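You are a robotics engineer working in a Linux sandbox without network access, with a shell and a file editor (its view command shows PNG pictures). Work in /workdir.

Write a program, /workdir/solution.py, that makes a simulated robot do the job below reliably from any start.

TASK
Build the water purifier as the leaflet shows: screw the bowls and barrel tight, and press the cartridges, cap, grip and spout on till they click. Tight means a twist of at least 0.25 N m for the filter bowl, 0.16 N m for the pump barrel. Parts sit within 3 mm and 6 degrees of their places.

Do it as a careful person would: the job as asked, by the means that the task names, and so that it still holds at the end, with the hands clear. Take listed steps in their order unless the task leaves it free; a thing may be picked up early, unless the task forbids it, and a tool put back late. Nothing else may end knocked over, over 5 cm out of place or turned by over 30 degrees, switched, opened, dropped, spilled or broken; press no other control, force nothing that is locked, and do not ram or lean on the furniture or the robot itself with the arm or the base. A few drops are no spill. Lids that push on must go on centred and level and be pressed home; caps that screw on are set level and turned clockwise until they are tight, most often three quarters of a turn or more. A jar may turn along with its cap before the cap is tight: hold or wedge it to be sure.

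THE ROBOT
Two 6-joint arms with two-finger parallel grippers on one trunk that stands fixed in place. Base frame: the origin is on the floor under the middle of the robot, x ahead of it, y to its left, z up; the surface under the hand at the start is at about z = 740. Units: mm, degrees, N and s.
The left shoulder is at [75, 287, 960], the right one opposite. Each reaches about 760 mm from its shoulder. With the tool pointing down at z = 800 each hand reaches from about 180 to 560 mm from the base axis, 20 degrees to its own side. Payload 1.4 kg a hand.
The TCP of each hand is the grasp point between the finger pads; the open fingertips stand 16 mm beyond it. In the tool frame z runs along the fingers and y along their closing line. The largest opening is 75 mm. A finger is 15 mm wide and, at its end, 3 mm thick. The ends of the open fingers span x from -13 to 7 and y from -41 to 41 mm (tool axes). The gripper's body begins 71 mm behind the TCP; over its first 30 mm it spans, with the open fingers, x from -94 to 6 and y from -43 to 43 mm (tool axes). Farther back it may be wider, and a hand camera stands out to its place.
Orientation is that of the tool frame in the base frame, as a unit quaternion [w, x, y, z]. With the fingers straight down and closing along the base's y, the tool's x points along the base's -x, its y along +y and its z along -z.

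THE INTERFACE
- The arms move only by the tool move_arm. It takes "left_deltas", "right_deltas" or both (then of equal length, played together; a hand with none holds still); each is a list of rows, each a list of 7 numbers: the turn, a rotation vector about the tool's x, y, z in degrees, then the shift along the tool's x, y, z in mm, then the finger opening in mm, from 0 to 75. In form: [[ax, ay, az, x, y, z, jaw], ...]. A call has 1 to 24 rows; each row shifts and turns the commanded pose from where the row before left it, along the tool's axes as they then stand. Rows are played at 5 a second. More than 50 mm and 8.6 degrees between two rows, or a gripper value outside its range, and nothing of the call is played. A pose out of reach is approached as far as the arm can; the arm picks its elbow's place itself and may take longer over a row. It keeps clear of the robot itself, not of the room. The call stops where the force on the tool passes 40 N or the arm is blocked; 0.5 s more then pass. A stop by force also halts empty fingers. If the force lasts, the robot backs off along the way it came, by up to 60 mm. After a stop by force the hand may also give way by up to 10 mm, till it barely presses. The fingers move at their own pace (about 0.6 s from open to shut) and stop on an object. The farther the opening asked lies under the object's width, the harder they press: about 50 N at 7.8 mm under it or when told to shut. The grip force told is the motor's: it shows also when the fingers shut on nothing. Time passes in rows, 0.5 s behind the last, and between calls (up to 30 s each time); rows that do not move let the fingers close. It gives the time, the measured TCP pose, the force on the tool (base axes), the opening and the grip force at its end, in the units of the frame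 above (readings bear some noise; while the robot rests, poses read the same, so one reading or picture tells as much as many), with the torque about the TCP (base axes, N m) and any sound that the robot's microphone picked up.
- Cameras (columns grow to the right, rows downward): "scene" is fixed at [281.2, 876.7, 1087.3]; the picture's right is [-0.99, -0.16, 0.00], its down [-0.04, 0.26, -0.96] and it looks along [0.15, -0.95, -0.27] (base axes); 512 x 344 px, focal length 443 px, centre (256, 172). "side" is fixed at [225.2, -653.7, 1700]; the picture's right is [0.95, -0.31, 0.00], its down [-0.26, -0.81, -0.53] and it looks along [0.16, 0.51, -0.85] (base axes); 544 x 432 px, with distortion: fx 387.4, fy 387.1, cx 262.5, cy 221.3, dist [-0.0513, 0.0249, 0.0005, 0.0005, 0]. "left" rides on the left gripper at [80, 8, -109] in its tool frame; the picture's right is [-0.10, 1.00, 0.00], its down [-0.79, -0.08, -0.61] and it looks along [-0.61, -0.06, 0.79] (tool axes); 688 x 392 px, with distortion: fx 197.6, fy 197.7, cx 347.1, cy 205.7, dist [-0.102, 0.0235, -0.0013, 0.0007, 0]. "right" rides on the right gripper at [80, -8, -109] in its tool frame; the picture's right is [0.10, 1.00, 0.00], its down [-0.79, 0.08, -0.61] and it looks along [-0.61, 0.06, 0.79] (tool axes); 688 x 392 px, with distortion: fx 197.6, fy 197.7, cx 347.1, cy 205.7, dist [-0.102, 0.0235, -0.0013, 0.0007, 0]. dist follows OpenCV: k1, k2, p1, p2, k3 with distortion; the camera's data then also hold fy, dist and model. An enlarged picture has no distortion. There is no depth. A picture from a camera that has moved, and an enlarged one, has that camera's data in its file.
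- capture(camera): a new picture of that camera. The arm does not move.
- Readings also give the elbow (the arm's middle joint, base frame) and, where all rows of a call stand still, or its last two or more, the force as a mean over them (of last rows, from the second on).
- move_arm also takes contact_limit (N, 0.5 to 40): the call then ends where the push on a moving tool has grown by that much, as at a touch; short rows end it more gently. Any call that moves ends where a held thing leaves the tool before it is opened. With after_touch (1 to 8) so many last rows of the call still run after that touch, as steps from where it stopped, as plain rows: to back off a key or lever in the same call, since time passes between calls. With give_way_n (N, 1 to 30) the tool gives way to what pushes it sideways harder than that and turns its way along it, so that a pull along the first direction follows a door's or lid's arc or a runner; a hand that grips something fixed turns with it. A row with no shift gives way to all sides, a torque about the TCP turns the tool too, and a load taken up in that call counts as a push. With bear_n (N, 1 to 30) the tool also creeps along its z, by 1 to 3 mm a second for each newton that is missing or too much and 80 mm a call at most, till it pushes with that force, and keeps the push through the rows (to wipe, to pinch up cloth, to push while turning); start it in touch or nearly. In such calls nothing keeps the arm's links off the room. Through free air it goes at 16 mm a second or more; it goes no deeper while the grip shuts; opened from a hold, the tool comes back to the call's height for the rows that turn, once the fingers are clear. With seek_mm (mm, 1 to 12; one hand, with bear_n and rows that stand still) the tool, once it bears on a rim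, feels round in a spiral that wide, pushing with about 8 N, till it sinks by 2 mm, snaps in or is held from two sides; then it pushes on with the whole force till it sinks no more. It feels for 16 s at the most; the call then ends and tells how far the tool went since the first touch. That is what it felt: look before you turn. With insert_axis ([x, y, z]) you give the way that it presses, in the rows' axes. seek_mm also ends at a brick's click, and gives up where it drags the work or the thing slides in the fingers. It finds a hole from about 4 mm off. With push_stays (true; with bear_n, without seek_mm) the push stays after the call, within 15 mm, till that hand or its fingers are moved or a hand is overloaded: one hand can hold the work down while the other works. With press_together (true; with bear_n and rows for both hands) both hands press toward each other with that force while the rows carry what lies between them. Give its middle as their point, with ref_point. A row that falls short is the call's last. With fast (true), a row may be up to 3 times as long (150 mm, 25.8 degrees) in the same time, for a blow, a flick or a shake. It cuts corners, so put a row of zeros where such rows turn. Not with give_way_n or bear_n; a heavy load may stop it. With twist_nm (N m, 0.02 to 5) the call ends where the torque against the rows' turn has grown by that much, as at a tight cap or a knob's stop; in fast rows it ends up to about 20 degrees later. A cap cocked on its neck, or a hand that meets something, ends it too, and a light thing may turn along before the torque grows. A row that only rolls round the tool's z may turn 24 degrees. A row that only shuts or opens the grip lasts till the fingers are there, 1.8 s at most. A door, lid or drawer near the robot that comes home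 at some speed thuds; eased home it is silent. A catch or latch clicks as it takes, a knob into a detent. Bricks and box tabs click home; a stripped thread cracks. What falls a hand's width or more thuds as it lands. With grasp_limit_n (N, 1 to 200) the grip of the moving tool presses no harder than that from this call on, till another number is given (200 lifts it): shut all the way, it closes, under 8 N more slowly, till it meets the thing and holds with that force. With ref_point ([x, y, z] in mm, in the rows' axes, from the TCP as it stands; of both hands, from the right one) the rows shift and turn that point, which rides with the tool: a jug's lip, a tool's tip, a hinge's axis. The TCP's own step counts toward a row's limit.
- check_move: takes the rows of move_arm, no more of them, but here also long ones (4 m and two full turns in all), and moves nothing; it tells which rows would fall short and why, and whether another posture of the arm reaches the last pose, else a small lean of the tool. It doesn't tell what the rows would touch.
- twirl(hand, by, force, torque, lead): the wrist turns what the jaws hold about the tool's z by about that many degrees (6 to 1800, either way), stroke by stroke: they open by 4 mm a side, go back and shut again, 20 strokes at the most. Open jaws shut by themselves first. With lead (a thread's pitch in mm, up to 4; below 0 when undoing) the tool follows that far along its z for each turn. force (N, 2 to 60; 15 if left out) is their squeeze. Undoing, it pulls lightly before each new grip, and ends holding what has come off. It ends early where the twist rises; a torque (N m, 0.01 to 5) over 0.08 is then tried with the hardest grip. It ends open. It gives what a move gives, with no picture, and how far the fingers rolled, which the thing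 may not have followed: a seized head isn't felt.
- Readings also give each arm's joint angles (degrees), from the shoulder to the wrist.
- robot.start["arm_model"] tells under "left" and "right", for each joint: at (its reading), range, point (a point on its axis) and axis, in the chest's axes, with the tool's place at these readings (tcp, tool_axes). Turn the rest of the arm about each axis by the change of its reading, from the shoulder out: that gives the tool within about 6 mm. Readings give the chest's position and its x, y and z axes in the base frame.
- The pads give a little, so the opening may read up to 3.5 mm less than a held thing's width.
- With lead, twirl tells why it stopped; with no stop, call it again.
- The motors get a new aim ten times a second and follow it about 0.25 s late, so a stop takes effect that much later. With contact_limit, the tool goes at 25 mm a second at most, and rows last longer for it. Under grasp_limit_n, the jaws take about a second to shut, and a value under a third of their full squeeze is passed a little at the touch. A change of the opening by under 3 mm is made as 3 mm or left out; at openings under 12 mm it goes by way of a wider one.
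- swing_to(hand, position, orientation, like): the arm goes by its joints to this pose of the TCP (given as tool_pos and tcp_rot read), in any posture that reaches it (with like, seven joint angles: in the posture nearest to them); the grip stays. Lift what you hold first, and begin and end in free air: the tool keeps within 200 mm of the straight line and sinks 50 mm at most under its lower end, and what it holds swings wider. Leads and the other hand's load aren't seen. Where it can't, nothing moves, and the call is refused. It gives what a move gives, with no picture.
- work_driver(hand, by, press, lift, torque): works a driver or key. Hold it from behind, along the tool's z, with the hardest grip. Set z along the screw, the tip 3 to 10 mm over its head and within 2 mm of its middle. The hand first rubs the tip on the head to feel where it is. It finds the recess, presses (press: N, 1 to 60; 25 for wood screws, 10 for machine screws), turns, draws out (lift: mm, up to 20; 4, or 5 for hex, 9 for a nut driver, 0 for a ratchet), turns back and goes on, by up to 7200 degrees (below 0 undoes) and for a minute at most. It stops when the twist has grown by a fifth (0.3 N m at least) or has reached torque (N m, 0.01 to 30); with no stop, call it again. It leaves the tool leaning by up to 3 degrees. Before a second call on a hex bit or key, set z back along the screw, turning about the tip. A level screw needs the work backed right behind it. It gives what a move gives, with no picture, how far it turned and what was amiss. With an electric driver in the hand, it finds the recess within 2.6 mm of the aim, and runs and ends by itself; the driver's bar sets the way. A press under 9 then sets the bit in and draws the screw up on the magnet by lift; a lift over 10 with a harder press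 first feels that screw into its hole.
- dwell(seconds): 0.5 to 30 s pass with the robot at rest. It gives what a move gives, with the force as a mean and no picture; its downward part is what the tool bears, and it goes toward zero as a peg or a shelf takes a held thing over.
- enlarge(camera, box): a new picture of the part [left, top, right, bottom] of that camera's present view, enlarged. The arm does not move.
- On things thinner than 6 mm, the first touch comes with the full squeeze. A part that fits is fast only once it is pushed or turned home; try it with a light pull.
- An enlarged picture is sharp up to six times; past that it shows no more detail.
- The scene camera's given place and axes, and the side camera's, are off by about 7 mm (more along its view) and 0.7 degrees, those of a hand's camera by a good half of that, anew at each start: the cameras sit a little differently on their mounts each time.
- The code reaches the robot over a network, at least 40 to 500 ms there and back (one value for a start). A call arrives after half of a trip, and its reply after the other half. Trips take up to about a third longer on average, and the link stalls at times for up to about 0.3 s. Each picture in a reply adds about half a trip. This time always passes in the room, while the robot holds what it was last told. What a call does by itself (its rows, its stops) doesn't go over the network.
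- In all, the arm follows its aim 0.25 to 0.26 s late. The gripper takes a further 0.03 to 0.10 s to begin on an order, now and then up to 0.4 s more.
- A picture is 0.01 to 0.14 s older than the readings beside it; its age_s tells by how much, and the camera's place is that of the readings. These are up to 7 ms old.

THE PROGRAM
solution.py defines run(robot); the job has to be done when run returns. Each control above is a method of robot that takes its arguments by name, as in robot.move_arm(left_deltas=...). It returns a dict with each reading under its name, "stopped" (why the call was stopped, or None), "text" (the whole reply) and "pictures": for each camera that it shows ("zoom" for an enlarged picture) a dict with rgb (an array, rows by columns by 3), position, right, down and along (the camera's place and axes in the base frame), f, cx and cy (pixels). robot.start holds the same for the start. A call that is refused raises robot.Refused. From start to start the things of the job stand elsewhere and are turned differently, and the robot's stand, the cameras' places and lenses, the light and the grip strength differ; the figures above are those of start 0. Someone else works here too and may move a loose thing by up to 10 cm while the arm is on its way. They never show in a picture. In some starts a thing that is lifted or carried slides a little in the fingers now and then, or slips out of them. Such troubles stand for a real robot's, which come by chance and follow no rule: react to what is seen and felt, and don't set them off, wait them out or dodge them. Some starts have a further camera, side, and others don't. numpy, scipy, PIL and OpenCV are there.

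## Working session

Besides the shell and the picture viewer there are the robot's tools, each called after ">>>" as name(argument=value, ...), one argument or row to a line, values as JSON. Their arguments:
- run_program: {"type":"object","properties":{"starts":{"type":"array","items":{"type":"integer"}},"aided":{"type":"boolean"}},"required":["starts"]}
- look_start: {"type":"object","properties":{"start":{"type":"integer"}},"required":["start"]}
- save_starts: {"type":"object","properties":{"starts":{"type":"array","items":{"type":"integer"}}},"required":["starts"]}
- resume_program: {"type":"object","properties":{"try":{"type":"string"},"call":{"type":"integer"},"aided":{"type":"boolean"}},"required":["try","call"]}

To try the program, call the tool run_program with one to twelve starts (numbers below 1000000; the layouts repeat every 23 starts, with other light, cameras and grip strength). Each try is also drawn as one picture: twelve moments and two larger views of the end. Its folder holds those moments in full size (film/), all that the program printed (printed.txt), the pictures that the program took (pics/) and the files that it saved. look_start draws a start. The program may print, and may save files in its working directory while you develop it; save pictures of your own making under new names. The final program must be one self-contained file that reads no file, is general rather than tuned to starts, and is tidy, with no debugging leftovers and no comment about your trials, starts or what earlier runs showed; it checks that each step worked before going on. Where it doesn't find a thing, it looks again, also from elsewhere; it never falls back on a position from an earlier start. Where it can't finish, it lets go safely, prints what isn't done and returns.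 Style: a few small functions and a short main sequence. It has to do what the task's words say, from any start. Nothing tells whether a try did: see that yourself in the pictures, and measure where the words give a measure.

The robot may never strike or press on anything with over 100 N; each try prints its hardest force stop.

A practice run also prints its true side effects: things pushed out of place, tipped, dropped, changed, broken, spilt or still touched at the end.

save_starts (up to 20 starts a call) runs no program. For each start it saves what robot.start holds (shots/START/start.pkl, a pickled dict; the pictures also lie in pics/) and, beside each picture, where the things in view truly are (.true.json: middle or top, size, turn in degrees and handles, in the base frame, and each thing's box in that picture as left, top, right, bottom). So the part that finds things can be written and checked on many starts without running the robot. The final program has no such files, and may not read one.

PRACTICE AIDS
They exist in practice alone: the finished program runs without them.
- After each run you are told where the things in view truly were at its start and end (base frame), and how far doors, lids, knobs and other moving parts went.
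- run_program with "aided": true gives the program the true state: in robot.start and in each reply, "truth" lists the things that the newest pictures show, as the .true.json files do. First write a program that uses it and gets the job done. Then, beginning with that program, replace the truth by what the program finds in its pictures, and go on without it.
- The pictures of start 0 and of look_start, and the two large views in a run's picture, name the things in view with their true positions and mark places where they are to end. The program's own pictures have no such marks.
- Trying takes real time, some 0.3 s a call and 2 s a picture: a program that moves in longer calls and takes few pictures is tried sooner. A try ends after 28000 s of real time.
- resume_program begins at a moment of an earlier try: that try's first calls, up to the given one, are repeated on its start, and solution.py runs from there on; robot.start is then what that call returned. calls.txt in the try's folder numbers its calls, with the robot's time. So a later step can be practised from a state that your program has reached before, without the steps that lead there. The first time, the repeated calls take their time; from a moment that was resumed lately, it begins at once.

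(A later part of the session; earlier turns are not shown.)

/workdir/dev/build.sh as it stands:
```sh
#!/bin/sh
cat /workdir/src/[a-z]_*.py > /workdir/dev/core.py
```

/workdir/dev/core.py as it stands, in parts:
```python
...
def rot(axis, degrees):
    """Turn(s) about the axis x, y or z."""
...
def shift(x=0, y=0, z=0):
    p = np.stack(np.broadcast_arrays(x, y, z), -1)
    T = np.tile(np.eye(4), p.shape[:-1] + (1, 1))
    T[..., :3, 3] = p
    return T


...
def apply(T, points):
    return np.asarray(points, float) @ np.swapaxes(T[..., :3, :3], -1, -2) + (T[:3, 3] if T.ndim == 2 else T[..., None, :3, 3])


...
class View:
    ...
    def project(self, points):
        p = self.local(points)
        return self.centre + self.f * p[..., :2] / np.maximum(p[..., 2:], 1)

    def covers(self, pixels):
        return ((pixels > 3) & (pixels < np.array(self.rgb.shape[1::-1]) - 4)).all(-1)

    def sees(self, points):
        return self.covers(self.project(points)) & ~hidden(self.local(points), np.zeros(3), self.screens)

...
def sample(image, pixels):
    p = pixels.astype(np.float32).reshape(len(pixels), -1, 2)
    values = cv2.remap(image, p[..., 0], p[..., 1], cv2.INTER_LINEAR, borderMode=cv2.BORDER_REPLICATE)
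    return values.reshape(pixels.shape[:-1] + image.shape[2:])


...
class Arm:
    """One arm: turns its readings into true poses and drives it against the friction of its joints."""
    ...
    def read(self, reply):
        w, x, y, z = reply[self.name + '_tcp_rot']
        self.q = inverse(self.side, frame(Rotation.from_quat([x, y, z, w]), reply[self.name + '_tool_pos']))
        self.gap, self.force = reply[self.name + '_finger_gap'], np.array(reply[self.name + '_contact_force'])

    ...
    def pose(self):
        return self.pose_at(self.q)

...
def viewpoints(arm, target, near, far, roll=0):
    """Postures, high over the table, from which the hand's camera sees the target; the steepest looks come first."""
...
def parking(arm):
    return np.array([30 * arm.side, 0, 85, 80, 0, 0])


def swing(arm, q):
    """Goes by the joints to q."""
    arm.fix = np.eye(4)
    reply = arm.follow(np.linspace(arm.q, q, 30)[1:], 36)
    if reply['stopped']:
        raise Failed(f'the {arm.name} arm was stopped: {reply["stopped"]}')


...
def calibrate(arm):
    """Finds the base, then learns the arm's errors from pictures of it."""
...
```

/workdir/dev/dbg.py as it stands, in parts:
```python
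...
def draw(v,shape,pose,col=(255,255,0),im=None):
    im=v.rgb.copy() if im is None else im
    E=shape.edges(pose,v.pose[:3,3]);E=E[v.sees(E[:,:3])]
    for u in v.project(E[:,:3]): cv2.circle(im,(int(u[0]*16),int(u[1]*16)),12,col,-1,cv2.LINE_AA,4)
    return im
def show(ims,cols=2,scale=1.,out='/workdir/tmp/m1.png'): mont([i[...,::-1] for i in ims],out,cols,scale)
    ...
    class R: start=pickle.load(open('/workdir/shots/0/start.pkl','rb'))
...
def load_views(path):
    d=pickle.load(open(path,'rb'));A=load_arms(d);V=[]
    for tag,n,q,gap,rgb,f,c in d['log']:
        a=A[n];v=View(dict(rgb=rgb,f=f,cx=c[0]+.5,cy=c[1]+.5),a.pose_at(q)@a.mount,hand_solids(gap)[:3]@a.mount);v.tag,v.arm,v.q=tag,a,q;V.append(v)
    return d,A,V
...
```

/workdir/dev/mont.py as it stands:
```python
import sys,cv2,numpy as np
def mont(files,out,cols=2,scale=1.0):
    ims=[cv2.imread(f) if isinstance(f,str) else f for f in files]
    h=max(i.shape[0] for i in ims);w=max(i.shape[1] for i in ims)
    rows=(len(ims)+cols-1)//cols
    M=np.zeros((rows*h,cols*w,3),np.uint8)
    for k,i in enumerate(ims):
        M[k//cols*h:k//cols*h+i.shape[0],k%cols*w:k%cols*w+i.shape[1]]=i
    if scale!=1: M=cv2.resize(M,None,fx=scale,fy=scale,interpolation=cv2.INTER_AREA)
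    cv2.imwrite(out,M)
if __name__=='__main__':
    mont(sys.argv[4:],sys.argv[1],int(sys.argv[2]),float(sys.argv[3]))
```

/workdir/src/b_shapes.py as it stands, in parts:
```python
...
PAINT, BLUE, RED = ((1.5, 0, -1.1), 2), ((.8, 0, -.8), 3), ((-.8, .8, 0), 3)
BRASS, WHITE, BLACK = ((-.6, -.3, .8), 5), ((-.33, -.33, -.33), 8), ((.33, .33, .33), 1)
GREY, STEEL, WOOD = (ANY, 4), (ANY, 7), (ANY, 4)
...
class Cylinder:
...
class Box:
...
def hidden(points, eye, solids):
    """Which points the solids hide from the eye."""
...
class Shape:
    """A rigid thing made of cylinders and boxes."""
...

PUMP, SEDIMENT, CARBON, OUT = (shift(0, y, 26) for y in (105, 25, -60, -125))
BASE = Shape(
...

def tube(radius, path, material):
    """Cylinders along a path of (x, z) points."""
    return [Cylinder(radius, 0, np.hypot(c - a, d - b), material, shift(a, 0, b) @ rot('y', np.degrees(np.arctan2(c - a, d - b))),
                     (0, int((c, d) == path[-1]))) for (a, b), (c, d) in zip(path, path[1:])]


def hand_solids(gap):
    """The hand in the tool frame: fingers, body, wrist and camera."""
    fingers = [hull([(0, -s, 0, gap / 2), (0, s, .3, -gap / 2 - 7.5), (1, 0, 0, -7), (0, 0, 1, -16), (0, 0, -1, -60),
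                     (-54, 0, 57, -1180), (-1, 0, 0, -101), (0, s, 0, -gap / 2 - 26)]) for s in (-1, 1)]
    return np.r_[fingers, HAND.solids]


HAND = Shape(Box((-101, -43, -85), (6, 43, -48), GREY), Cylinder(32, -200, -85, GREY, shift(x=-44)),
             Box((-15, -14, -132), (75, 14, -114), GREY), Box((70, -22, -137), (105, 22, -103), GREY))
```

View /workdir/tmp/m1.png

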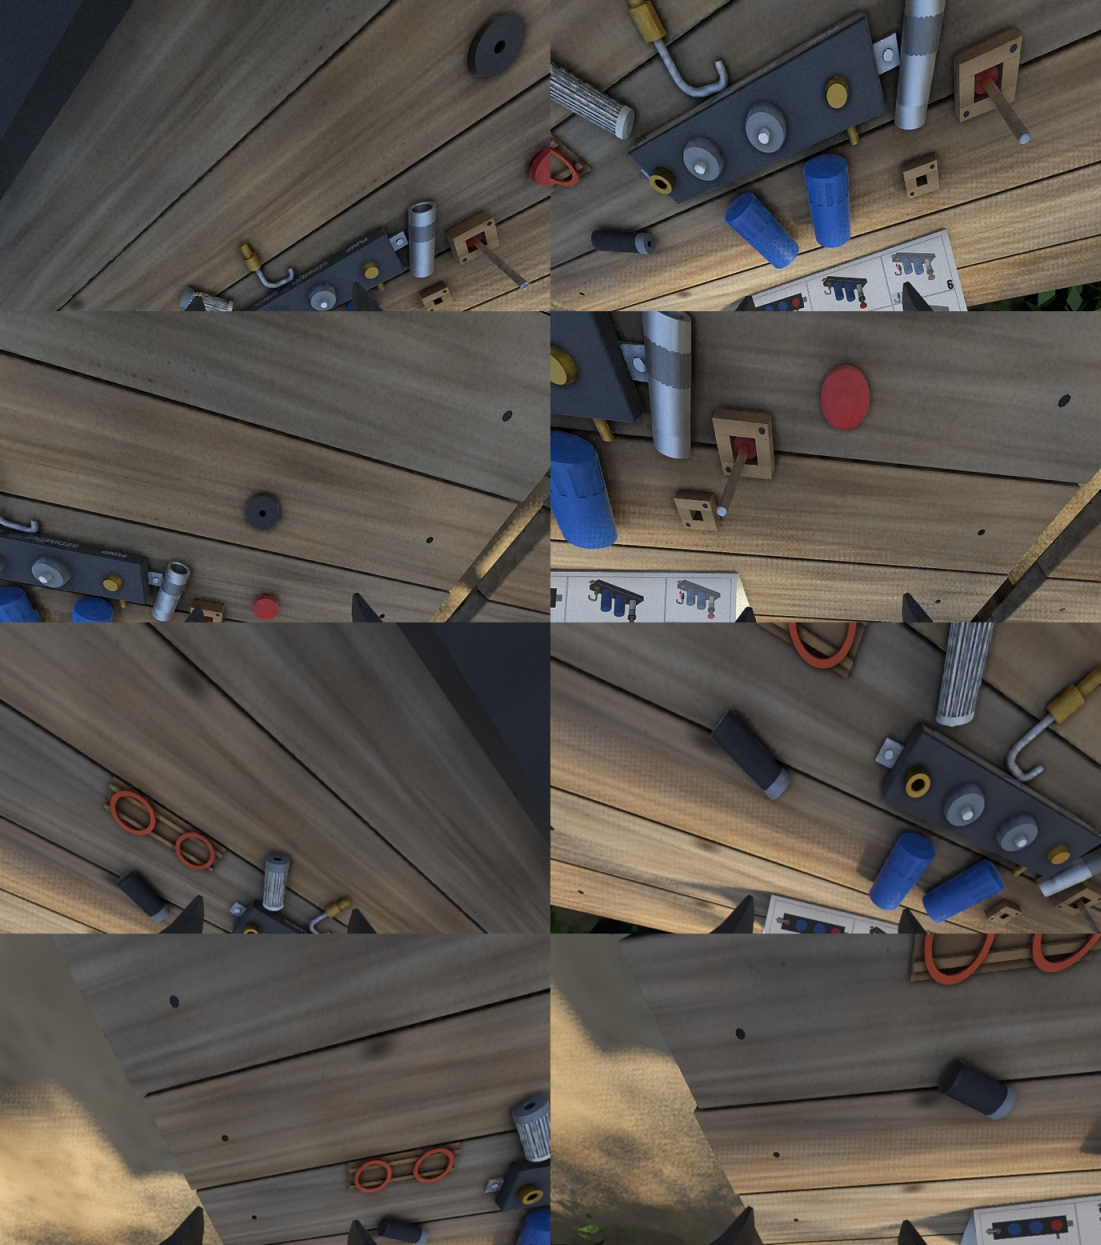

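```bash
cd /workdir; python3 - <<'E'
import re
s=open('src/b_shapes.py').read()
a=s.index('PUMP, SEDIMENT');b=s.index('def tube');c=s.index('def hand_solids')
new='''def tube(radius, path, material):
    """Cylinders along a path of (x, z) points."""
    return [Cylinder(radius, 0, np.hypot(c - a, d - b), material, shift(a, 0, b) @ rot('y', np.degrees(np.arctan2(c - a, d - b))),
                     (0, int((c, d) == path[-1]))) for (a, b), (c, d) in zip(path, path[1:])]


def cartridge(material):
    return Shape(Cylinder(16.5, 0, 14, GREY, ends=(1, material), bores=(6.5, 0)), Cylinder(16.1, 14, 74, material, ends=(0, 0)),
                 Cylinder(16.5, 74, 80, material, ends=(0, 1)))


PUMP, SEDIMENT, CARBON, OUT = (shift(0, y, 25.8) for y in (105, 25, -60, -125))
BASE = Shape(
    Box((-36.4, -144.6, .9), (36.4, 144.6, 25.8), PAINT, bevel=2), Box((-11, 145, 0), (11, 166.5, 4.4), BLUE),
    Box((-11, -166.5, 0), (11, -145, 4.4), BLUE), Cylinder(11.9, 0, 18, BRASS, OUT, bores=(0, 6.4)),
    Cylinder(10.8, 0, 10, BRASS, PUMP, (1, 0)), Cylinder(9.5, 10, 14.2, BRASS, PUMP, (0, 1)),
    *[piece for boss in (SEDIMENT, CARBON) for piece in (
        Cylinder(20.5, 0, 12, WHITE, boss, (0, 0)), Cylinder(19.1, 12, 18.2, WHITE, boss, (0, 1)), Cylinder(5, 18, 28.4, WHITE, boss, (0, 1)))])
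SEAL = Shape(Cylinder(26.5, 0, 4, RED, bores=(21.1, 21.1)))
BOWL = Shape(Cylinder(27, 0, 104, BLUE, bores=(22.5, 0)), Cylinder(17, 104, 108, BLUE, ends=(0, 0)))
BARREL = Shape(Cylinder(16, 0, 58.5, STEEL, ends=(1, 0), bores=(12.6, 0)), Cylinder(16.3, 58.5, 82, GREY, ends=(STEEL, STEEL)),
               Cylinder(16, 82, 100, STEEL, ends=(0, 1), bores=(0, 13)))
PISTON = Shape(Cylinder(11, 0, 12, RED), Cylinder(3.9, 12, 125, STEEL, ends=(0, 1)))
CAP = Shape(Cylinder(21, 0, 15, BLACK, bores=(16.5, 4.5)))
GRIP = Shape(Cylinder(12, 0, 17, RED, ends=(1, 0)), Cylinder(21, 17, 27, RED), Cylinder(13, 27, 31, RED, ends=(0, 0)))
SPOUT = Shape(Cylinder(5.8, 0, 18, BRASS, ends=(1, 0)), Cylinder(10, 18, 40, BRASS),
              *tube(4.3, [(0, 40), (0, 68), (2.3, 76.5), (8.5, 82.7), (17, 85), (32.5, 85), (40.6, 81.6), (44, 73.5), (44, 65)], STEEL))
HOLDER = Shape(Box((-24.5, -24.5, 0), (24.5, 24.5, 25), WOOD))
RACK = Shape(Box((-23, -74, 0), (23, 74, 3), WOOD), Box((-17, -74, 0), (-11, 74, 10), WOOD), Box((11, -74, 0), (17, 74, 10), WOOD))


'''
open('src/b_shapes.py','w').write(s[:a]+new+s[c:])
E
sh dev/build.sh; cat >> dev/dbg.py <<'E'

SH={'bowl seal':SEAL,'pump piston':PISTON,'sediment cartridge':cartridge(WHITE),'carbon cartridge':cartridge(BLACK),'filter bowl':BOWL,'pump barrel':BARREL,'barrel cap':CAP,'pump grip':GRIP,'purifier spout':SPOUT}
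def true_pose(t,stand):
    S=SH[t['name']];c=np.array(t['centre'])+stand*[1,1,0]-[0,0,740]
    if t['tilt']<45: R=rot('z',t['yaw'])
    elif 'spout' in t['name']: R=rot('z',t['yaw']+180)@rot('x',-90)@rot('z',173)
    else: R=rot('z',t['yaw'])@rot('y',90)
    return shift(*c)@R@shift(*-S.middle)
E
python3 - <<'E'
import sys; sys.path.insert(0,'/workdir/dev')
from dbg import *
d,A,V=load_views('/workdir/runs/011_start1/log.pkl')
ims=[]
for t in d['truth']:
    vs=[v for v in V if isinstance(v.tag,tuple) and v.tag[0]==t['name']]
    st=A['left'].stand
    P=true_pose(t,st);S=SH[t['name']]
    v=min(vs,key=lambda v:norm(v.tag[1]-apply(P,S.middle)))
    ims.append(draw(v,S,P)); print(t['name'],t['yaw'],end='; ')
show(ims,3,.6)
E
```

```text
bowl seal -90.0; bowl seal -90.0; pump piston -90.0; sediment cartridge 31.0; carbon cartridge -117.0; filter bowl -17.0; filter bowl 8.0; pump barrel -17.0; barrel cap -33.0; pump grip 12.0; purifier spout 78.0; 
```

View /workdir/tmp/m1.png

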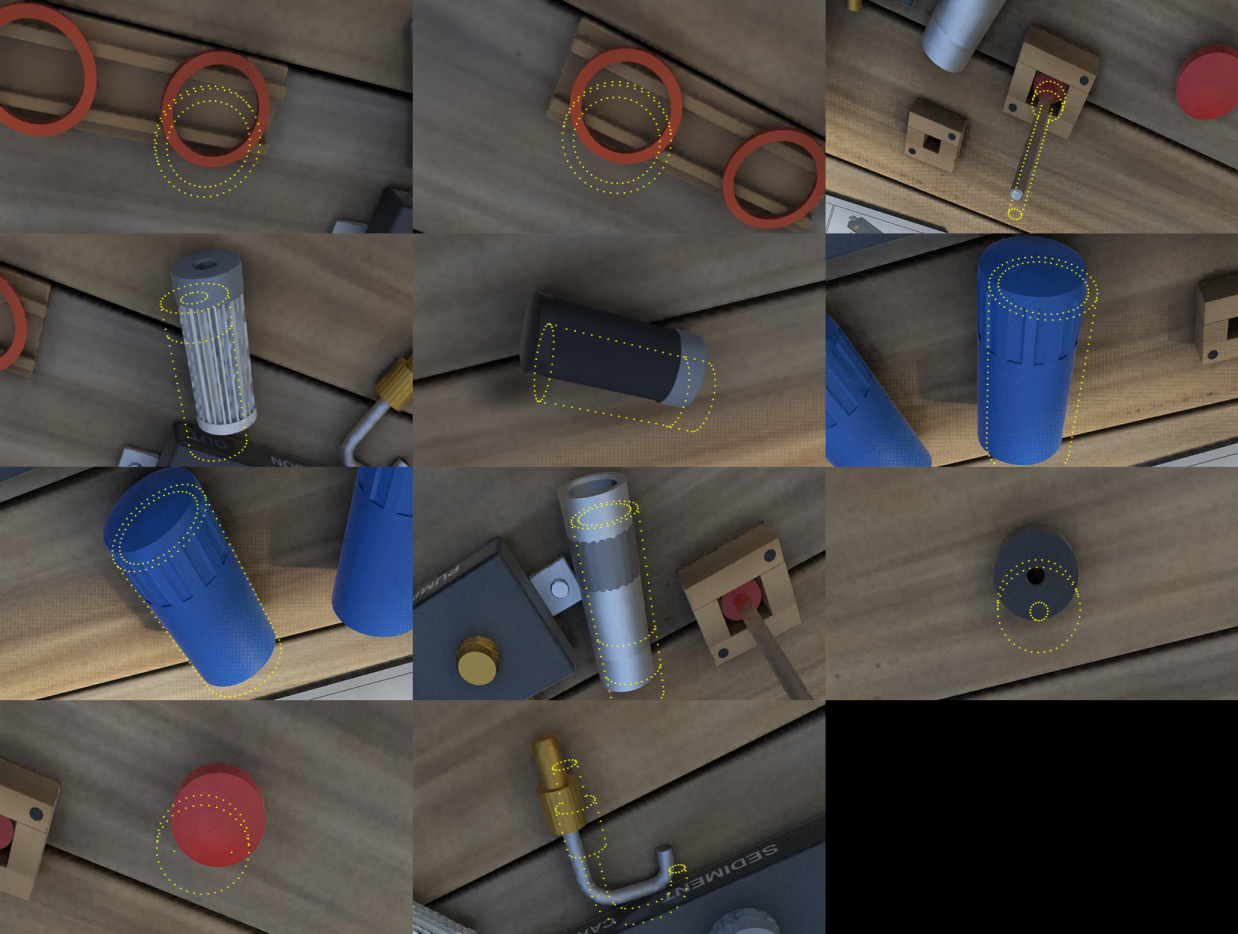

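```bash
cd /workdir; python3 - <<'E'
import sys; sys.path.insert(0,'/workdir/dev')
from dbg import *
ims=[]
for s in (0,2,3,5,10):
    d,A,V=load_views(f'/workdir/runs/011_start{s}/log.pkl')
    vs=[v for v in V if v.tag=='survey']
    for v in (vs[1],):
        L=np.log(cv2.GaussianBlur(v.rgb.astype(np.float32),(0,0),1.5)+6)
        u=L[...,0]-L[...,2];w=L[...,0]-L[...,1]
        ims+= [v.rgb,cv2.applyColorMap(np.clip(128+u*200,0,255).astype(np.uint8),cv2.COLORMAP_TURBO)[...,::-1],cv2.applyColorMap(np.clip(128+(w-.5*u)*300,0,255).astype(np.uint8),cv2.COLORMAP_TURBO)[...,::-1]]
show(ims,3,.55)
E
```

```text
(no output)
```

View /workdir/tmp/m1.png

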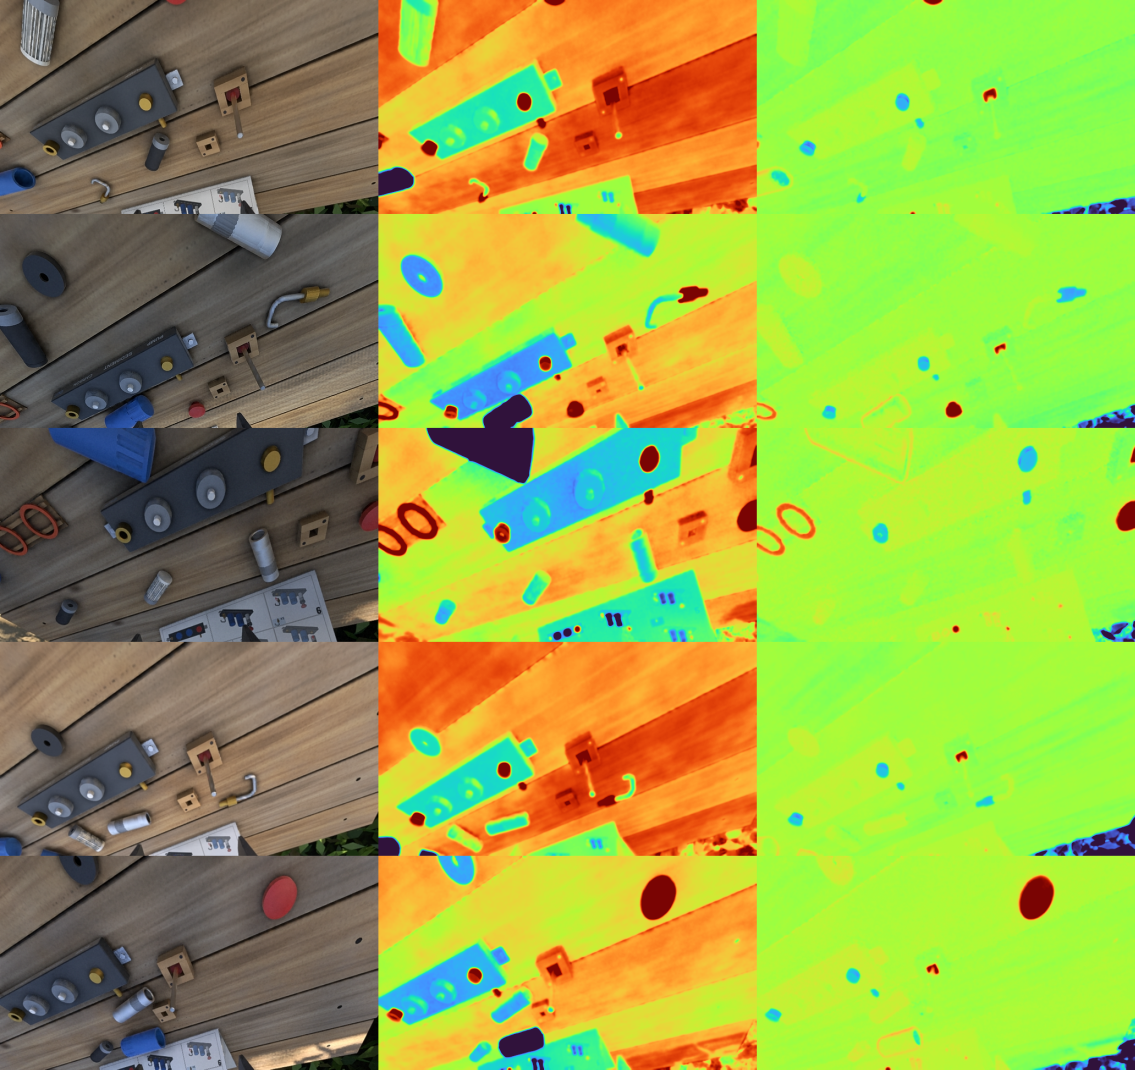

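```bash
cd /workdir; cat > src/f_find.py <<'E'
# ---------------------------------------------------------------- finding the parts

def colour_patches(view, grid, known):
    """Maps, on a grid of points over the table, of what is blue, red, brass, dark or pale and not among the known solids."""
    points = grid.reshape(-1, 3)
    seen = view.sees(points)
    seen[seen] = ~hidden(points[seen], view.pose[:3, 3], known - [0, 0, 0, 4])
    seen = seen.reshape(grid.shape[:2])
    r, g, b = np.moveaxis(np.log(sample(view.image, view.project(grid)) ** 2), -1, 0)
    tones = np.dstack([b - r, (r + b) / 2 - g, g])
    tones = np.where(seen[..., None], tones - np.median(tones[seen], axis=0), 0)
    wood = cv2.medianBlur(np.clip(128 + 100 * tones, 0, 255).astype(np.uint8), 65) / 100 - 1.28
    cold, red, light = np.moveaxis(tones - wood, -1, 0)
    grey = (cold > .17) & (cold < .85) & (abs(red) < .15)
    return {colour: cv2.GaussianBlur((mask & seen).astype(np.float32), (0, 0), size) * gain for colour, mask, size, gain in (
        ('blue', cold > .85, 8, 1), ('red', (red > .17) & (cold < 0), 7, 7), ('brass', (red < -.09) & (cold < -.25), 4, 1.6), ('grey', grey, 6, 1))}
E
sh dev/build.sh; python3 - <<'E'
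import sys; sys.path.insert(0,'/workdir/dev')
from dbg import *
ims=[]
for s in (1,2,3,5):
    d,A,V=load_views(f'/workdir/runs/011_start{s}/log.pkl')
    vs=[v for v in V if v.tag=='survey']
    st=A['left'].stand
    grid=np.stack(np.meshgrid(np.arange(200,800,2.)+st[0],np.arange(-620,560,2.)+st[1],[15],indexing='ij'),-1)[:,:,0]
    for v in (vs[1],vs[3],vs[5]):
        t=time.time();m=colour_patches(v,grid,BASE.solids);print(round(time.time()-t,2),end=' ')
        im=sample(v.rgb,v.project(grid)).copy();im[~v.covers(v.project(grid))]=0
        for k,c in (('blue',(0,255,255)),('red',(255,0,255)),('brass',(255,255,0)),('grey',(0,255,0))):
            cs,_=cv2.findContours((m[k]>.5).astype(np.uint8),cv2.RETR_LIST,cv2.CHAIN_APPROX_NONE);cv2.drawContours(im,cs,-1,c,1)
        ims.append(im[::-1,::-1])
show(ims,3,.75)
E
```

```text
0.5 0.19 0.22 0.2 0.18 0.2 0.23 0.18 0.2 0.28 0.17 0.2 
```

View /workdir/tmp/m1.png

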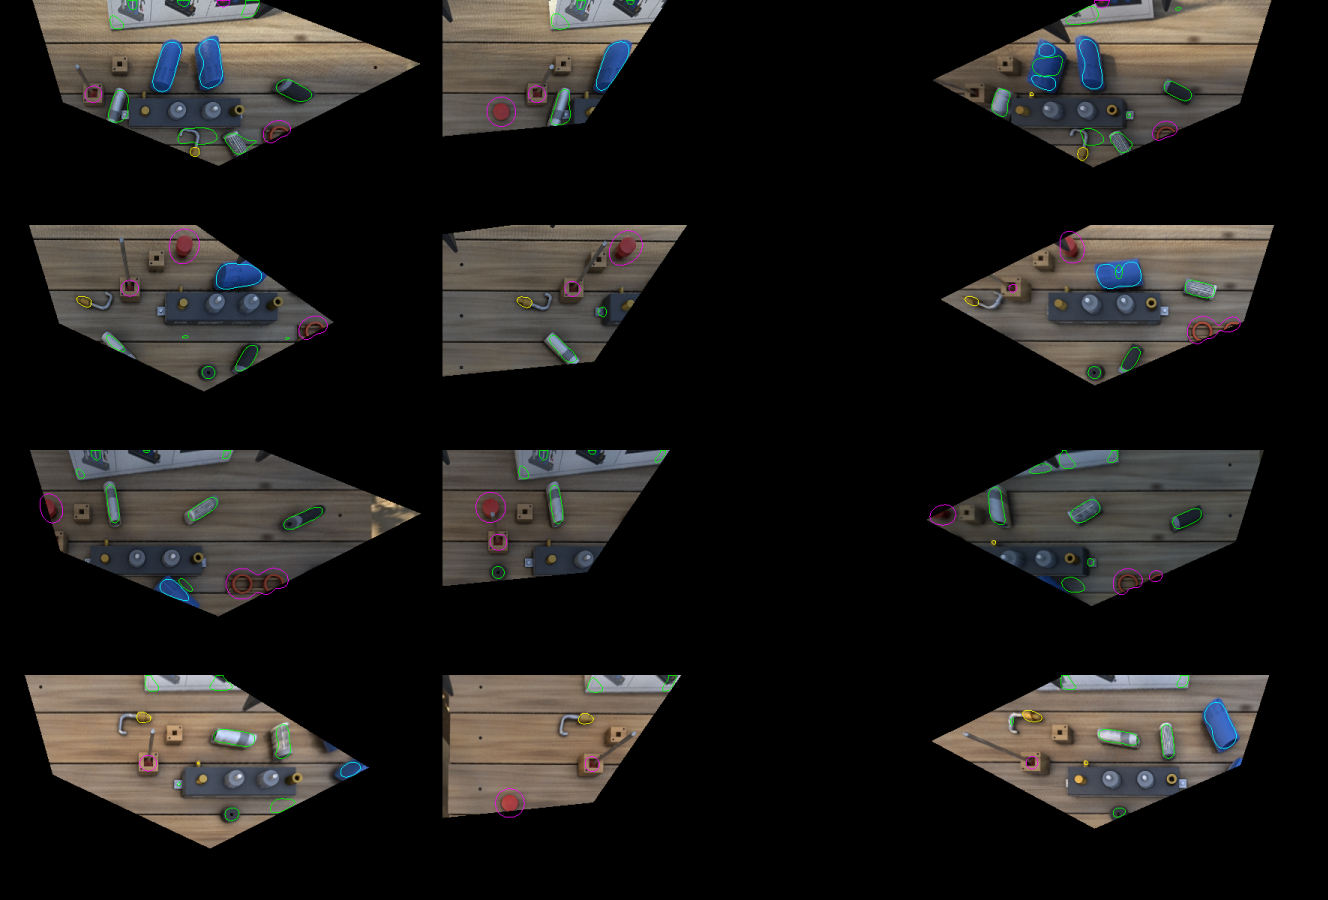

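```bash
cd /workdir; cat > src/f_find.py <<'E'
# ---------------------------------------------------------------- finding the parts

def colour_patches(view, grid, known):
    """Maps, on a grid of points over the table, of what is blue, red, brass or grey and not among the known solids."""
    points = grid.reshape(-1, 3)
    seen = view.sees(points)
    seen[seen] = ~hidden(points[seen], view.pose[:3, 3], known - [0, 0, 0, 4])
    seen = seen.reshape(grid.shape[:2])
    r, g, b = np.moveaxis(2 * np.log(sample(view.image, view.project(grid))), -1, 0)
    tones = np.dstack([b - r, (r + b) / 2 - g])
    tones = (tones - np.median(tones[seen], axis=0)) * seen[..., None]
    wood = cv2.medianBlur(np.uint8(128 + 100 * tones[..., 0] * (abs(tones[..., 0]) < .6)), 65) / 100 - 1.28
    cold, red = tones[..., 0] - wood, tones[..., 1]
    masks = (('blue', cold > .85, 8, 1), ('red', (red > .17) & (cold < 0), 7, 8), ('brass', (red < -.09) & (cold < -.25), 4, 1.6),
             ('grey', (cold > .17) & (cold < .85), 6, 1))
    return {colour: gain * cv2.GaussianBlur(np.float32(mask & seen), (0, 0), blur) for colour, mask, blur, gain in masks}
E
sh dev/build.sh; cat > solution.py <<'E'
import sys,time; sys.path.insert(0,'/workdir/dev')
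from dbg import *
def run(robot):
    arms=[Arm(robot,n) for n in('left','right')];log=[]
    look=Arm.look;tag=['calib']
    def logged(a,points=None):
        v=look(a,points);log.append((tag[0],a.name,a.q,a.gap,v.rgb,v.f,v.centre+0));return v
    Arm.look=logged
    for a in arms: swing(a,parking(a))
    for a in arms:
        a.stand=arms[0].stand.copy();calibrate(a)
    st=arms[0].stand
    grid=np.stack(np.meshgrid(np.arange(200,800,2.)+st[0],np.arange(-620,560,2.)+st[1],[15],indexing='ij'),-1)[:,:,0]
    for a in arms:
        for x,y in((340,330),(330,60),(600,90),(600,370)):
            swing(a,viewpoints(a,np.array([x+st[0],y*a.side+st[1],0]),330,420)[0])
            tag[0]='survey';v=a.look(apply(v.pose if 0 else a.pose@a.mount,[(-1.1,-.8,1),(1.1,.3,1)]))
            for k,m in colour_patches(v,grid,BASE.solids).items():
                m=m*(norm(grid[...,:2]-[x+st[0],y*a.side+st[1]],axis=-1)<280)
                while m.max()>.55:
                    p=grid.reshape(-1,3)[m.argmax()];m[norm(grid-p,axis=-1)<55]=0
                    tag[0]=(k,p);a.look(p+np.array([(s,t,-15) for s in(-70,70) for t in(-70,70)]+[(0,0,115)]))
        swing(a,parking(a))
    for a in arms: print(a.stand.round(0),a.offset.round(1))
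    pickle.dump(dict(arms={a.name:{k:v for k,v in a.__dict__.items() if k not in('robot','lens')} for a in arms},truth=robot.start['truth'],log=log),open('log.pkl','wb'))
E
```

```text
(no output)
```

>>> run_program(
  starts=[23,24,27,29,30,31,33,37],
  aided=true,
)

```text
start 23: the program ran to its end; ended at 132 s after 100 calls; force stops 0; side effects: none; picture: runs/013_start23/film.png
truly, at the start (base frame, mm): bowl seal middle [450.0, -288.0, 752.0], turned -90.0 degrees; bowl seal middle [450.0, -372.0, 752.0], turned -90.0 degrees; pump piston middle [560.0, 210.0, 806.0], turned -90.0 degrees; sediment cartridge middle [383.0, -9.0, 756.0], turned -63.0 degrees; carbon cartridge middle [615.0, 27.0, 756.0], turned -49.0 degrees; filter bowl middle [381.0, -492.0, 767.0], turned 25.0 degrees; filter bowl middle [543.0, -371.0, 767.0], turned 85.0 degrees; pump barrel middle [302.0, 174.0, 756.0], turned -18.0 degrees; barrel cap middle [380.0, 353.0, 747.0], turned 163.0 degrees; pump grip middle [415.0, 178.0, 755.0], turned -10.0 degrees; purifier spout middle [672.0, -201.0, 747.0], turned -150.0 degrees
truly, at the end (base frame, mm): bowl seal middle [450.0, -288.0, 752.0], turned -90.0 degrees; bowl seal middle [450.0, -372.0, 752.0], turned -90.0 degrees; pump piston middle [560.0, 210.0, 806.0], turned -90.0 degrees; sediment cartridge middle [383.0, -9.0, 756.0], turned -63.0 degrees; carbon cartridge middle [615.0, 27.0, 756.0], turned -49.0 degrees; filter bowl middle [381.0, -492.0, 767.0], turned 25.0 degrees; filter bowl middle [543.0, -371.0, 767.0], turned 85.0 degrees; pump barrel middle [302.0, 174.0, 756.0], turned -18.0 degrees; barrel cap middle [380.0, 353.0, 747.0], turned 163.0 degrees; pump grip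 middle [415.0, 178.0, 755.0], turned -10.0 degrees; purifier spout middle [672.0, -201.0, 747.0], turned -150.0 degrees
[-508.   25. -739.] [-0.3 -0.9  0.9 -0.1 -2.6  0.3]
[-517.   30. -738.] [ 0.4 -0.5  0.6 -1.9  1.3  1.3]

start 24: the program ran to its end; ended at 135 s after 124 calls; force stops 0; side effects: none; picture: runs/013_start24/film.png
truly, at the start (base frame, mm): bowl seal middle [450.0, -188.0, 752.0], turned -90.0 degrees; bowl seal middle [450.0, -272.0, 752.0], turned -90.0 degrees; pump piston middle [560.0, 310.0, 806.0], turned -90.0 degrees; sediment cartridge middle [422.0, -71.0, 756.0], turned 31.0 degrees; carbon cartridge middle [568.0, -220.0, 756.0], turned -117.0 degrees; filter bowl middle [622.0, 120.0, 767.0], turned -17.0 degrees; filter bowl middle [630.0, 9.0, 767.0], turned 8.0 degrees; pump barrel middle [521.0, 251.0, 756.0], turned -17.0 degrees; barrel cap middle [369.0, 370.0, 747.0], turned -33.0 degrees; pump grip middle [512.0, 403.0, 755.0], turned 12.0 degrees; purifier spout middle [426.0, 53.0, 747.0], turned 78.0 degrees
truly, at the end (base frame, mm): bowl seal middle [450.0, -188.0, 752.0], turned -90.0 degrees; bowl seal middle [450.0, -272.0, 752.0], turned -90.0 degrees; pump piston middle [560.0, 310.0, 806.0], turned -90.0 degrees; sediment cartridge middle [422.0, -71.0, 756.0], turned 31.0 degrees; carbon cartridge middle [568.0, -220.0, 756.0], turned -117.0 degrees; filter bowl middle [622.0, 120.0, 767.0], turned -17.0 degrees; filter bowl middle [630.0, 9.0, 767.0], turned 8.0 degrees; pump barrel middle [521.0, 251.0, 756.0], turned -17.0 degrees; barrel cap middle [369.0, 370.0, 747.0], turned -33.0 degrees; pump grip middle [512.0, 403.0, 755.0], turned 12.0 degrees; purifier spout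 middle [426.0, 53.0, 747.0], turned 78.0 degrees
[-496.  -70. -741.] [ 0.6 -0.4  0.4  3.3  1.5  2.6]
[-516.  -69. -739.] [-0.3  0.1  0.2 -1.3  0.2 -0. ]

start 27: the program ran to its end; ended at 155 s after 121 calls; force stops 0; side effects: none; picture: runs/013_start27/film.png
truly, at the start (base frame, mm): bowl seal middle [450.0, -188.0, 752.0], turned -90.0 degrees; bowl seal middle [450.0, -272.0, 752.0], turned -90.0 degrees; pump piston middle [560.0, 310.0, 806.0], turned -90.0 degrees; sediment cartridge middle [546.0, -396.0, 756.0], turned -1.0 degrees; carbon cartridge middle [548.0, -239.0, 756.0], turned -24.0 degrees; filter bowl middle [662.0, -378.0, 767.0], turned 126.0 degrees; filter bowl middle [647.0, -210.0, 767.0], turned 103.0 degrees; pump barrel middle [661.0, 34.0, 756.0], turned -25.0 degrees; barrel cap middle [452.0, 96.0, 747.0], turned -168.0 degrees; pump grip middle [610.0, 179.0, 755.0], turned -146.0 degrees; purifier spout middle [317.0, 209.0, 747.0], turned -147.0 degrees
truly, at the end (base frame, mm): bowl seal middle [450.0, -188.0, 752.0], turned -90.0 degrees; bowl seal middle [450.0, -272.0, 752.0], turned -90.0 degrees; pump piston middle [560.0, 310.0, 806.0], turned -90.0 degrees; sediment cartridge middle [546.0, -396.0, 756.0], turned -1.0 degrees; carbon cartridge middle [548.0, -239.0, 756.0], turned -24.0 degrees; filter bowl middle [662.0, -378.0, 767.0], turned 126.0 degrees; filter bowl middle [647.0, -210.0, 767.0], turned 103.0 degrees; pump barrel middle [661.0, 34.0, 756.0], turned -25.0 degrees; barrel cap middle [452.0, 96.0, 747.0], turned -168.0 degrees; pump grip middle [610.0, 179.0, 755.0], turned -146.0 degrees; purifier spout middle [317.0, 209.0, 747.0], turned -147.0 degrees
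[-501.  -76. -741.] [-0.4 -0.6  0.4  2.1 -3.   1.7]
[-519.  -66. -740.] [-1.1 -1.   1.  -1.9 -1.  -0. ]

start 29: the program ran to its end; ended at 147 s after 111 calls; force stops 0; side effects: none; picture: runs/013_start29/film.png
truly, at the start (base frame, mm): bowl seal middle [450.0, -188.0, 752.0], turned -90.0 degrees; bowl seal middle [450.0, -272.0, 752.0], turned -90.0 degrees; pump piston middle [560.0, 310.0, 806.0], turned -90.0 degrees; sediment cartridge middle [311.0, -117.0, 756.0], turned 173.0 degrees; carbon cartridge middle [709.0, -66.0, 756.0], turned -12.0 degrees; filter bowl middle [649.0, 160.0, 767.0], turned -1.0 degrees; filter bowl middle [550.0, -305.0, 767.0], turned 2.0 degrees; pump barrel middle [680.0, 58.0, 756.0], turned -27.0 degrees; barrel cap middle [363.0, 279.0, 747.0], turned 75.0 degrees; pump grip middle [446.0, 123.0, 755.0], turned -127.0 degrees; purifier spout middle [582.0, -28.0, 747.0], turned -17.0 degrees
truly, at the end (base frame, mm): bowl seal middle [450.0, -188.0, 752.0], turned -90.0 degrees; bowl seal middle [450.0, -272.0, 752.0], turned -90.0 degrees; pump piston middle [560.0, 310.0, 806.0], turned -90.0 degrees; sediment cartridge middle [311.0, -117.0, 756.0], turned 173.0 degrees; carbon cartridge middle [709.0, -66.0, 756.0], turned -12.0 degrees; filter bowl middle [649.0, 160.0, 767.0], turned -1.0 degrees; filter bowl middle [550.0, -305.0, 767.0], turned 2.0 degrees; pump barrel middle [680.0, 58.0, 756.0], turned -27.0 degrees; barrel cap middle [363.0, 279.0, 747.0], turned 75.0 degrees; pump grip middle [446.0, 123.0, 755.0], turned -127.0 degrees; purifier spout middle [582.0, -28.0, 747.0], turned -17.0 degrees
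[-522.  -70. -740.] [ 0.7 -0.3  0.1 -2.5  0.5 -1.9]
[-505.  -67. -740.] [-0.4 -0.4  0.5  1.4 -0.3 -1.7]

start 30: the program ran to its end; ended at 126 s after 106 calls; force stops 0; side effects: none; picture: runs/013_start30/film.png
truly, at the start (base frame, mm): bowl seal middle [450.0, -288.0, 752.0], turned -90.0 degrees; bowl seal middle [450.0, -372.0, 752.0], turned -90.0 degrees; pump piston middle [560.0, 210.0, 806.0], turned -90.0 degrees; sediment cartridge middle [398.0, -79.0, 756.0], turned -111.0 degrees; carbon cartridge middle [282.0, -100.0, 756.0], turned 150.0 degrees; filter bowl middle [608.0, -10.0, 767.0], turned -49.0 degrees; filter bowl middle [658.0, -157.0, 767.0], turned 80.0 degrees; pump barrel middle [672.0, 307.0, 756.0], turned -90.0 degrees; barrel cap middle [373.0, 239.0, 747.0], turned 6.0 degrees; pump grip middle [497.0, 429.0, 755.0], turned -146.0 degrees; purifier spout middle [379.0, 79.0, 747.0], turned 42.0 degrees
truly, at the end (base frame, mm): bowl seal middle [450.0, -288.0, 752.0], turned -90.0 degrees; bowl seal middle [450.0, -372.0, 752.0], turned -90.0 degrees; pump piston middle [560.0, 210.0, 806.0], turned -90.0 degrees; sediment cartridge middle [398.0, -79.0, 756.0], turned -111.0 degrees; carbon cartridge middle [282.0, -100.0, 756.0], turned 150.0 degrees; filter bowl middle [608.0, -10.0, 767.0], turned -49.0 degrees; filter bowl middle [658.0, -157.0, 767.0], turned 80.0 degrees; pump barrel middle [672.0, 307.0, 756.0], turned -90.0 degrees; barrel cap middle [373.0, 239.0, 747.0], turned 6.0 degrees; pump grip middle [497.0, 429.0, 755.0], turned -146.0 degrees; purifier spout middle [379.0, 79.0, 747.0], turned 42.0 degrees
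[-522.   27. -738.] [-0.   0.1 -0.  -2.2 -0.6  3.4]
[-499.   27. -739.] [ 0.4 -0.4  0.8  2.1  0.9  4.2]

start 31: the program ran to its end; ended at 158 s after 118 calls; force stops 0; side effects: none; picture: runs/013_start31/film.png
truly, at the start (base frame, mm): bowl seal middle [450.0, -288.0, 752.0], turned -90.0 degrees; bowl seal middle [450.0, -372.0, 752.0], turned -90.0 degrees; pump piston middle [560.0, 210.0, 806.0], turned -90.0 degrees; sediment cartridge middle [777.0, -368.0, 756.0], turned -107.0 degrees; carbon cartridge middle [427.0, -133.0, 756.0], turned -5.0 degrees; filter bowl middle [571.0, -229.0, 767.0], turned 164.0 degrees; filter bowl middle [624.0, -47.0, 767.0], turned 95.0 degrees; pump barrel middle [397.0, 29.0, 756.0], turned 64.0 degrees; barrel cap middle [443.0, 198.0, 747.0], turned 37.0 degrees; pump grip middle [650.0, 211.0, 755.0], turned 32.0 degrees; purifier spout middle [490.0, 414.0, 747.0], turned -3.0 degrees
truly, at the end (base frame, mm): bowl seal middle [450.0, -288.0, 752.0], turned -90.0 degrees; bowl seal middle [450.0, -372.0, 752.0], turned -90.0 degrees; pump piston middle [560.0, 210.0, 806.0], turned -90.0 degrees; sediment cartridge middle [777.0, -368.0, 756.0], turned -107.0 degrees; carbon cartridge middle [427.0, -133.0, 756.0], turned -5.0 degrees; filter bowl middle [571.0, -229.0, 767.0], turned 164.0 degrees; filter bowl middle [624.0, -47.0, 767.0], turned 95.0 degrees; pump barrel middle [397.0, 29.0, 756.0], turned 64.0 degrees; barrel cap middle [443.0, 198.0, 747.0], turned 37.0 degrees; pump grip middle [650.0, 211.0, 755.0], turned 32.0 degrees; purifier spout middle [490.0, 414.0, 747.0], turned -3.0 degrees
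[-515.   26. -739.] [ 1.   0.2  0.  -0.4  1.4  3.6]
[-511.   30. -739.] [-0.2 -0.6  0.8 -0.4 -0.   1.6]

start 33: the program ran to its end; ended at 142 s after 124 calls; force stops 0; side effects: none; picture: runs/013_start33/film.png
truly, at the start (base frame, mm): bowl seal middle [450.0, -388.0, 752.0], turned -90.0 degrees; bowl seal middle [450.0, -472.0, 752.0], turned -90.0 degrees; pump piston middle [560.0, 110.0, 806.0], turned -90.0 degrees; sediment cartridge middle [443.0, -284.0, 757.0], turned -151.0 degrees; carbon cartridge middle [695.0, -203.0, 756.0], turned -69.0 degrees; filter bowl middle [697.0, -58.0, 767.0], turned 90.0 degrees; filter bowl middle [287.0, -362.0, 767.0], turned 11.0 degrees; pump barrel middle [598.0, -16.0, 756.0], turned 12.0 degrees; barrel cap middle [396.0, 55.0, 747.0], turned 13.0 degrees; pump grip middle [526.0, 284.0, 755.0], turned 149.0 degrees; purifier spout middle [258.0, 62.0, 747.0], turned -139.0 degrees
truly, at the end (base frame, mm): bowl seal middle [450.0, -388.0, 752.0], turned -90.0 degrees; bowl seal middle [450.0, -472.0, 752.0], turned -90.0 degrees; pump piston middle [560.0, 110.0, 806.0], turned -90.0 degrees; sediment cartridge middle [443.0, -284.0, 757.0], turned -151.0 degrees; carbon cartridge middle [695.0, -203.0, 756.0], turned -69.0 degrees; filter bowl middle [697.0, -58.0, 767.0], turned 90.0 degrees; filter bowl middle [287.0, -362.0, 767.0], turned 11.0 degrees; pump barrel middle [598.0, -16.0, 756.0], turned 12.0 degrees; barrel cap middle [396.0, 55.0, 747.0], turned 13.0 degrees; pump grip middle [526.0, 284.0, 755.0], turned 149.0 degrees; purifier spout middle [258.0, 62.0, 747.0], turned -139.0 degrees
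[-497.  126. -740.] [ 0.7 -0.1  0.8  3.2 -0.1  1.6]
[-518.  131. -739.] [-0.4  0.1 -0.2 -1.4 -0.3 -0.1]

start 37: the program ran to its end; ended at 159 s after 110 calls; force stops 0; side effects: none; picture: runs/013_start37/film.png
truly, at the start (base frame, mm): bowl seal middle [450.0, -288.0, 752.0], turned -90.0 degrees; bowl seal middle [450.0, -372.0, 752.0], turned -90.0 degrees; pump piston middle [560.0, 210.0, 806.0], turned -90.0 degrees; sediment cartridge middle [630.0, -290.0, 756.0], turned -148.0 degrees; carbon cartridge middle [601.0, -443.0, 756.0], turned 51.0 degrees; filter bowl middle [668.0, -95.0, 767.0], turned -143.0 degrees; filter bowl middle [331.0, -361.0, 767.0], turned -12.0 degrees; pump barrel middle [513.0, 178.0, 756.0], turned 45.0 degrees; barrel cap middle [397.0, 163.0, 747.0], turned 29.0 degrees; pump grip middle [419.0, 258.0, 755.0], turned 29.0 degrees; purifier spout middle [697.0, 31.0, 747.0], turned -88.0 degrees
truly, at the end (base frame, mm): bowl seal middle [450.0, -288.0, 752.0], turned -90.0 degrees; bowl seal middle [450.0, -372.0, 752.0], turned -90.0 degrees; pump piston middle [560.0, 210.0, 806.0], turned -90.0 degrees; sediment cartridge middle [630.0, -290.0, 756.0], turned -148.0 degrees; carbon cartridge middle [601.0, -443.0, 756.0], turned 51.0 degrees; filter bowl middle [668.0, -95.0, 767.0], turned -143.0 degrees; filter bowl middle [331.0, -361.0, 767.0], turned -12.0 degrees; pump barrel middle [513.0, 178.0, 756.0], turned 45.0 degrees; barrel cap middle [397.0, 163.0, 747.0], turned 29.0 degrees; pump grip middle [419.0, 258.0, 755.0], turned 29.0 degrees; purifier spout middle [697.0, 31.0, 747.0], turned -88.0 degrees
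[-507.   27. -740.] [ 0.7 -0.2  0.7  0.9  0.7  2. ]
[-506.   38. -739.] [ 1.1 -0.5  0.6  0.5  4.4 -3.3]
```

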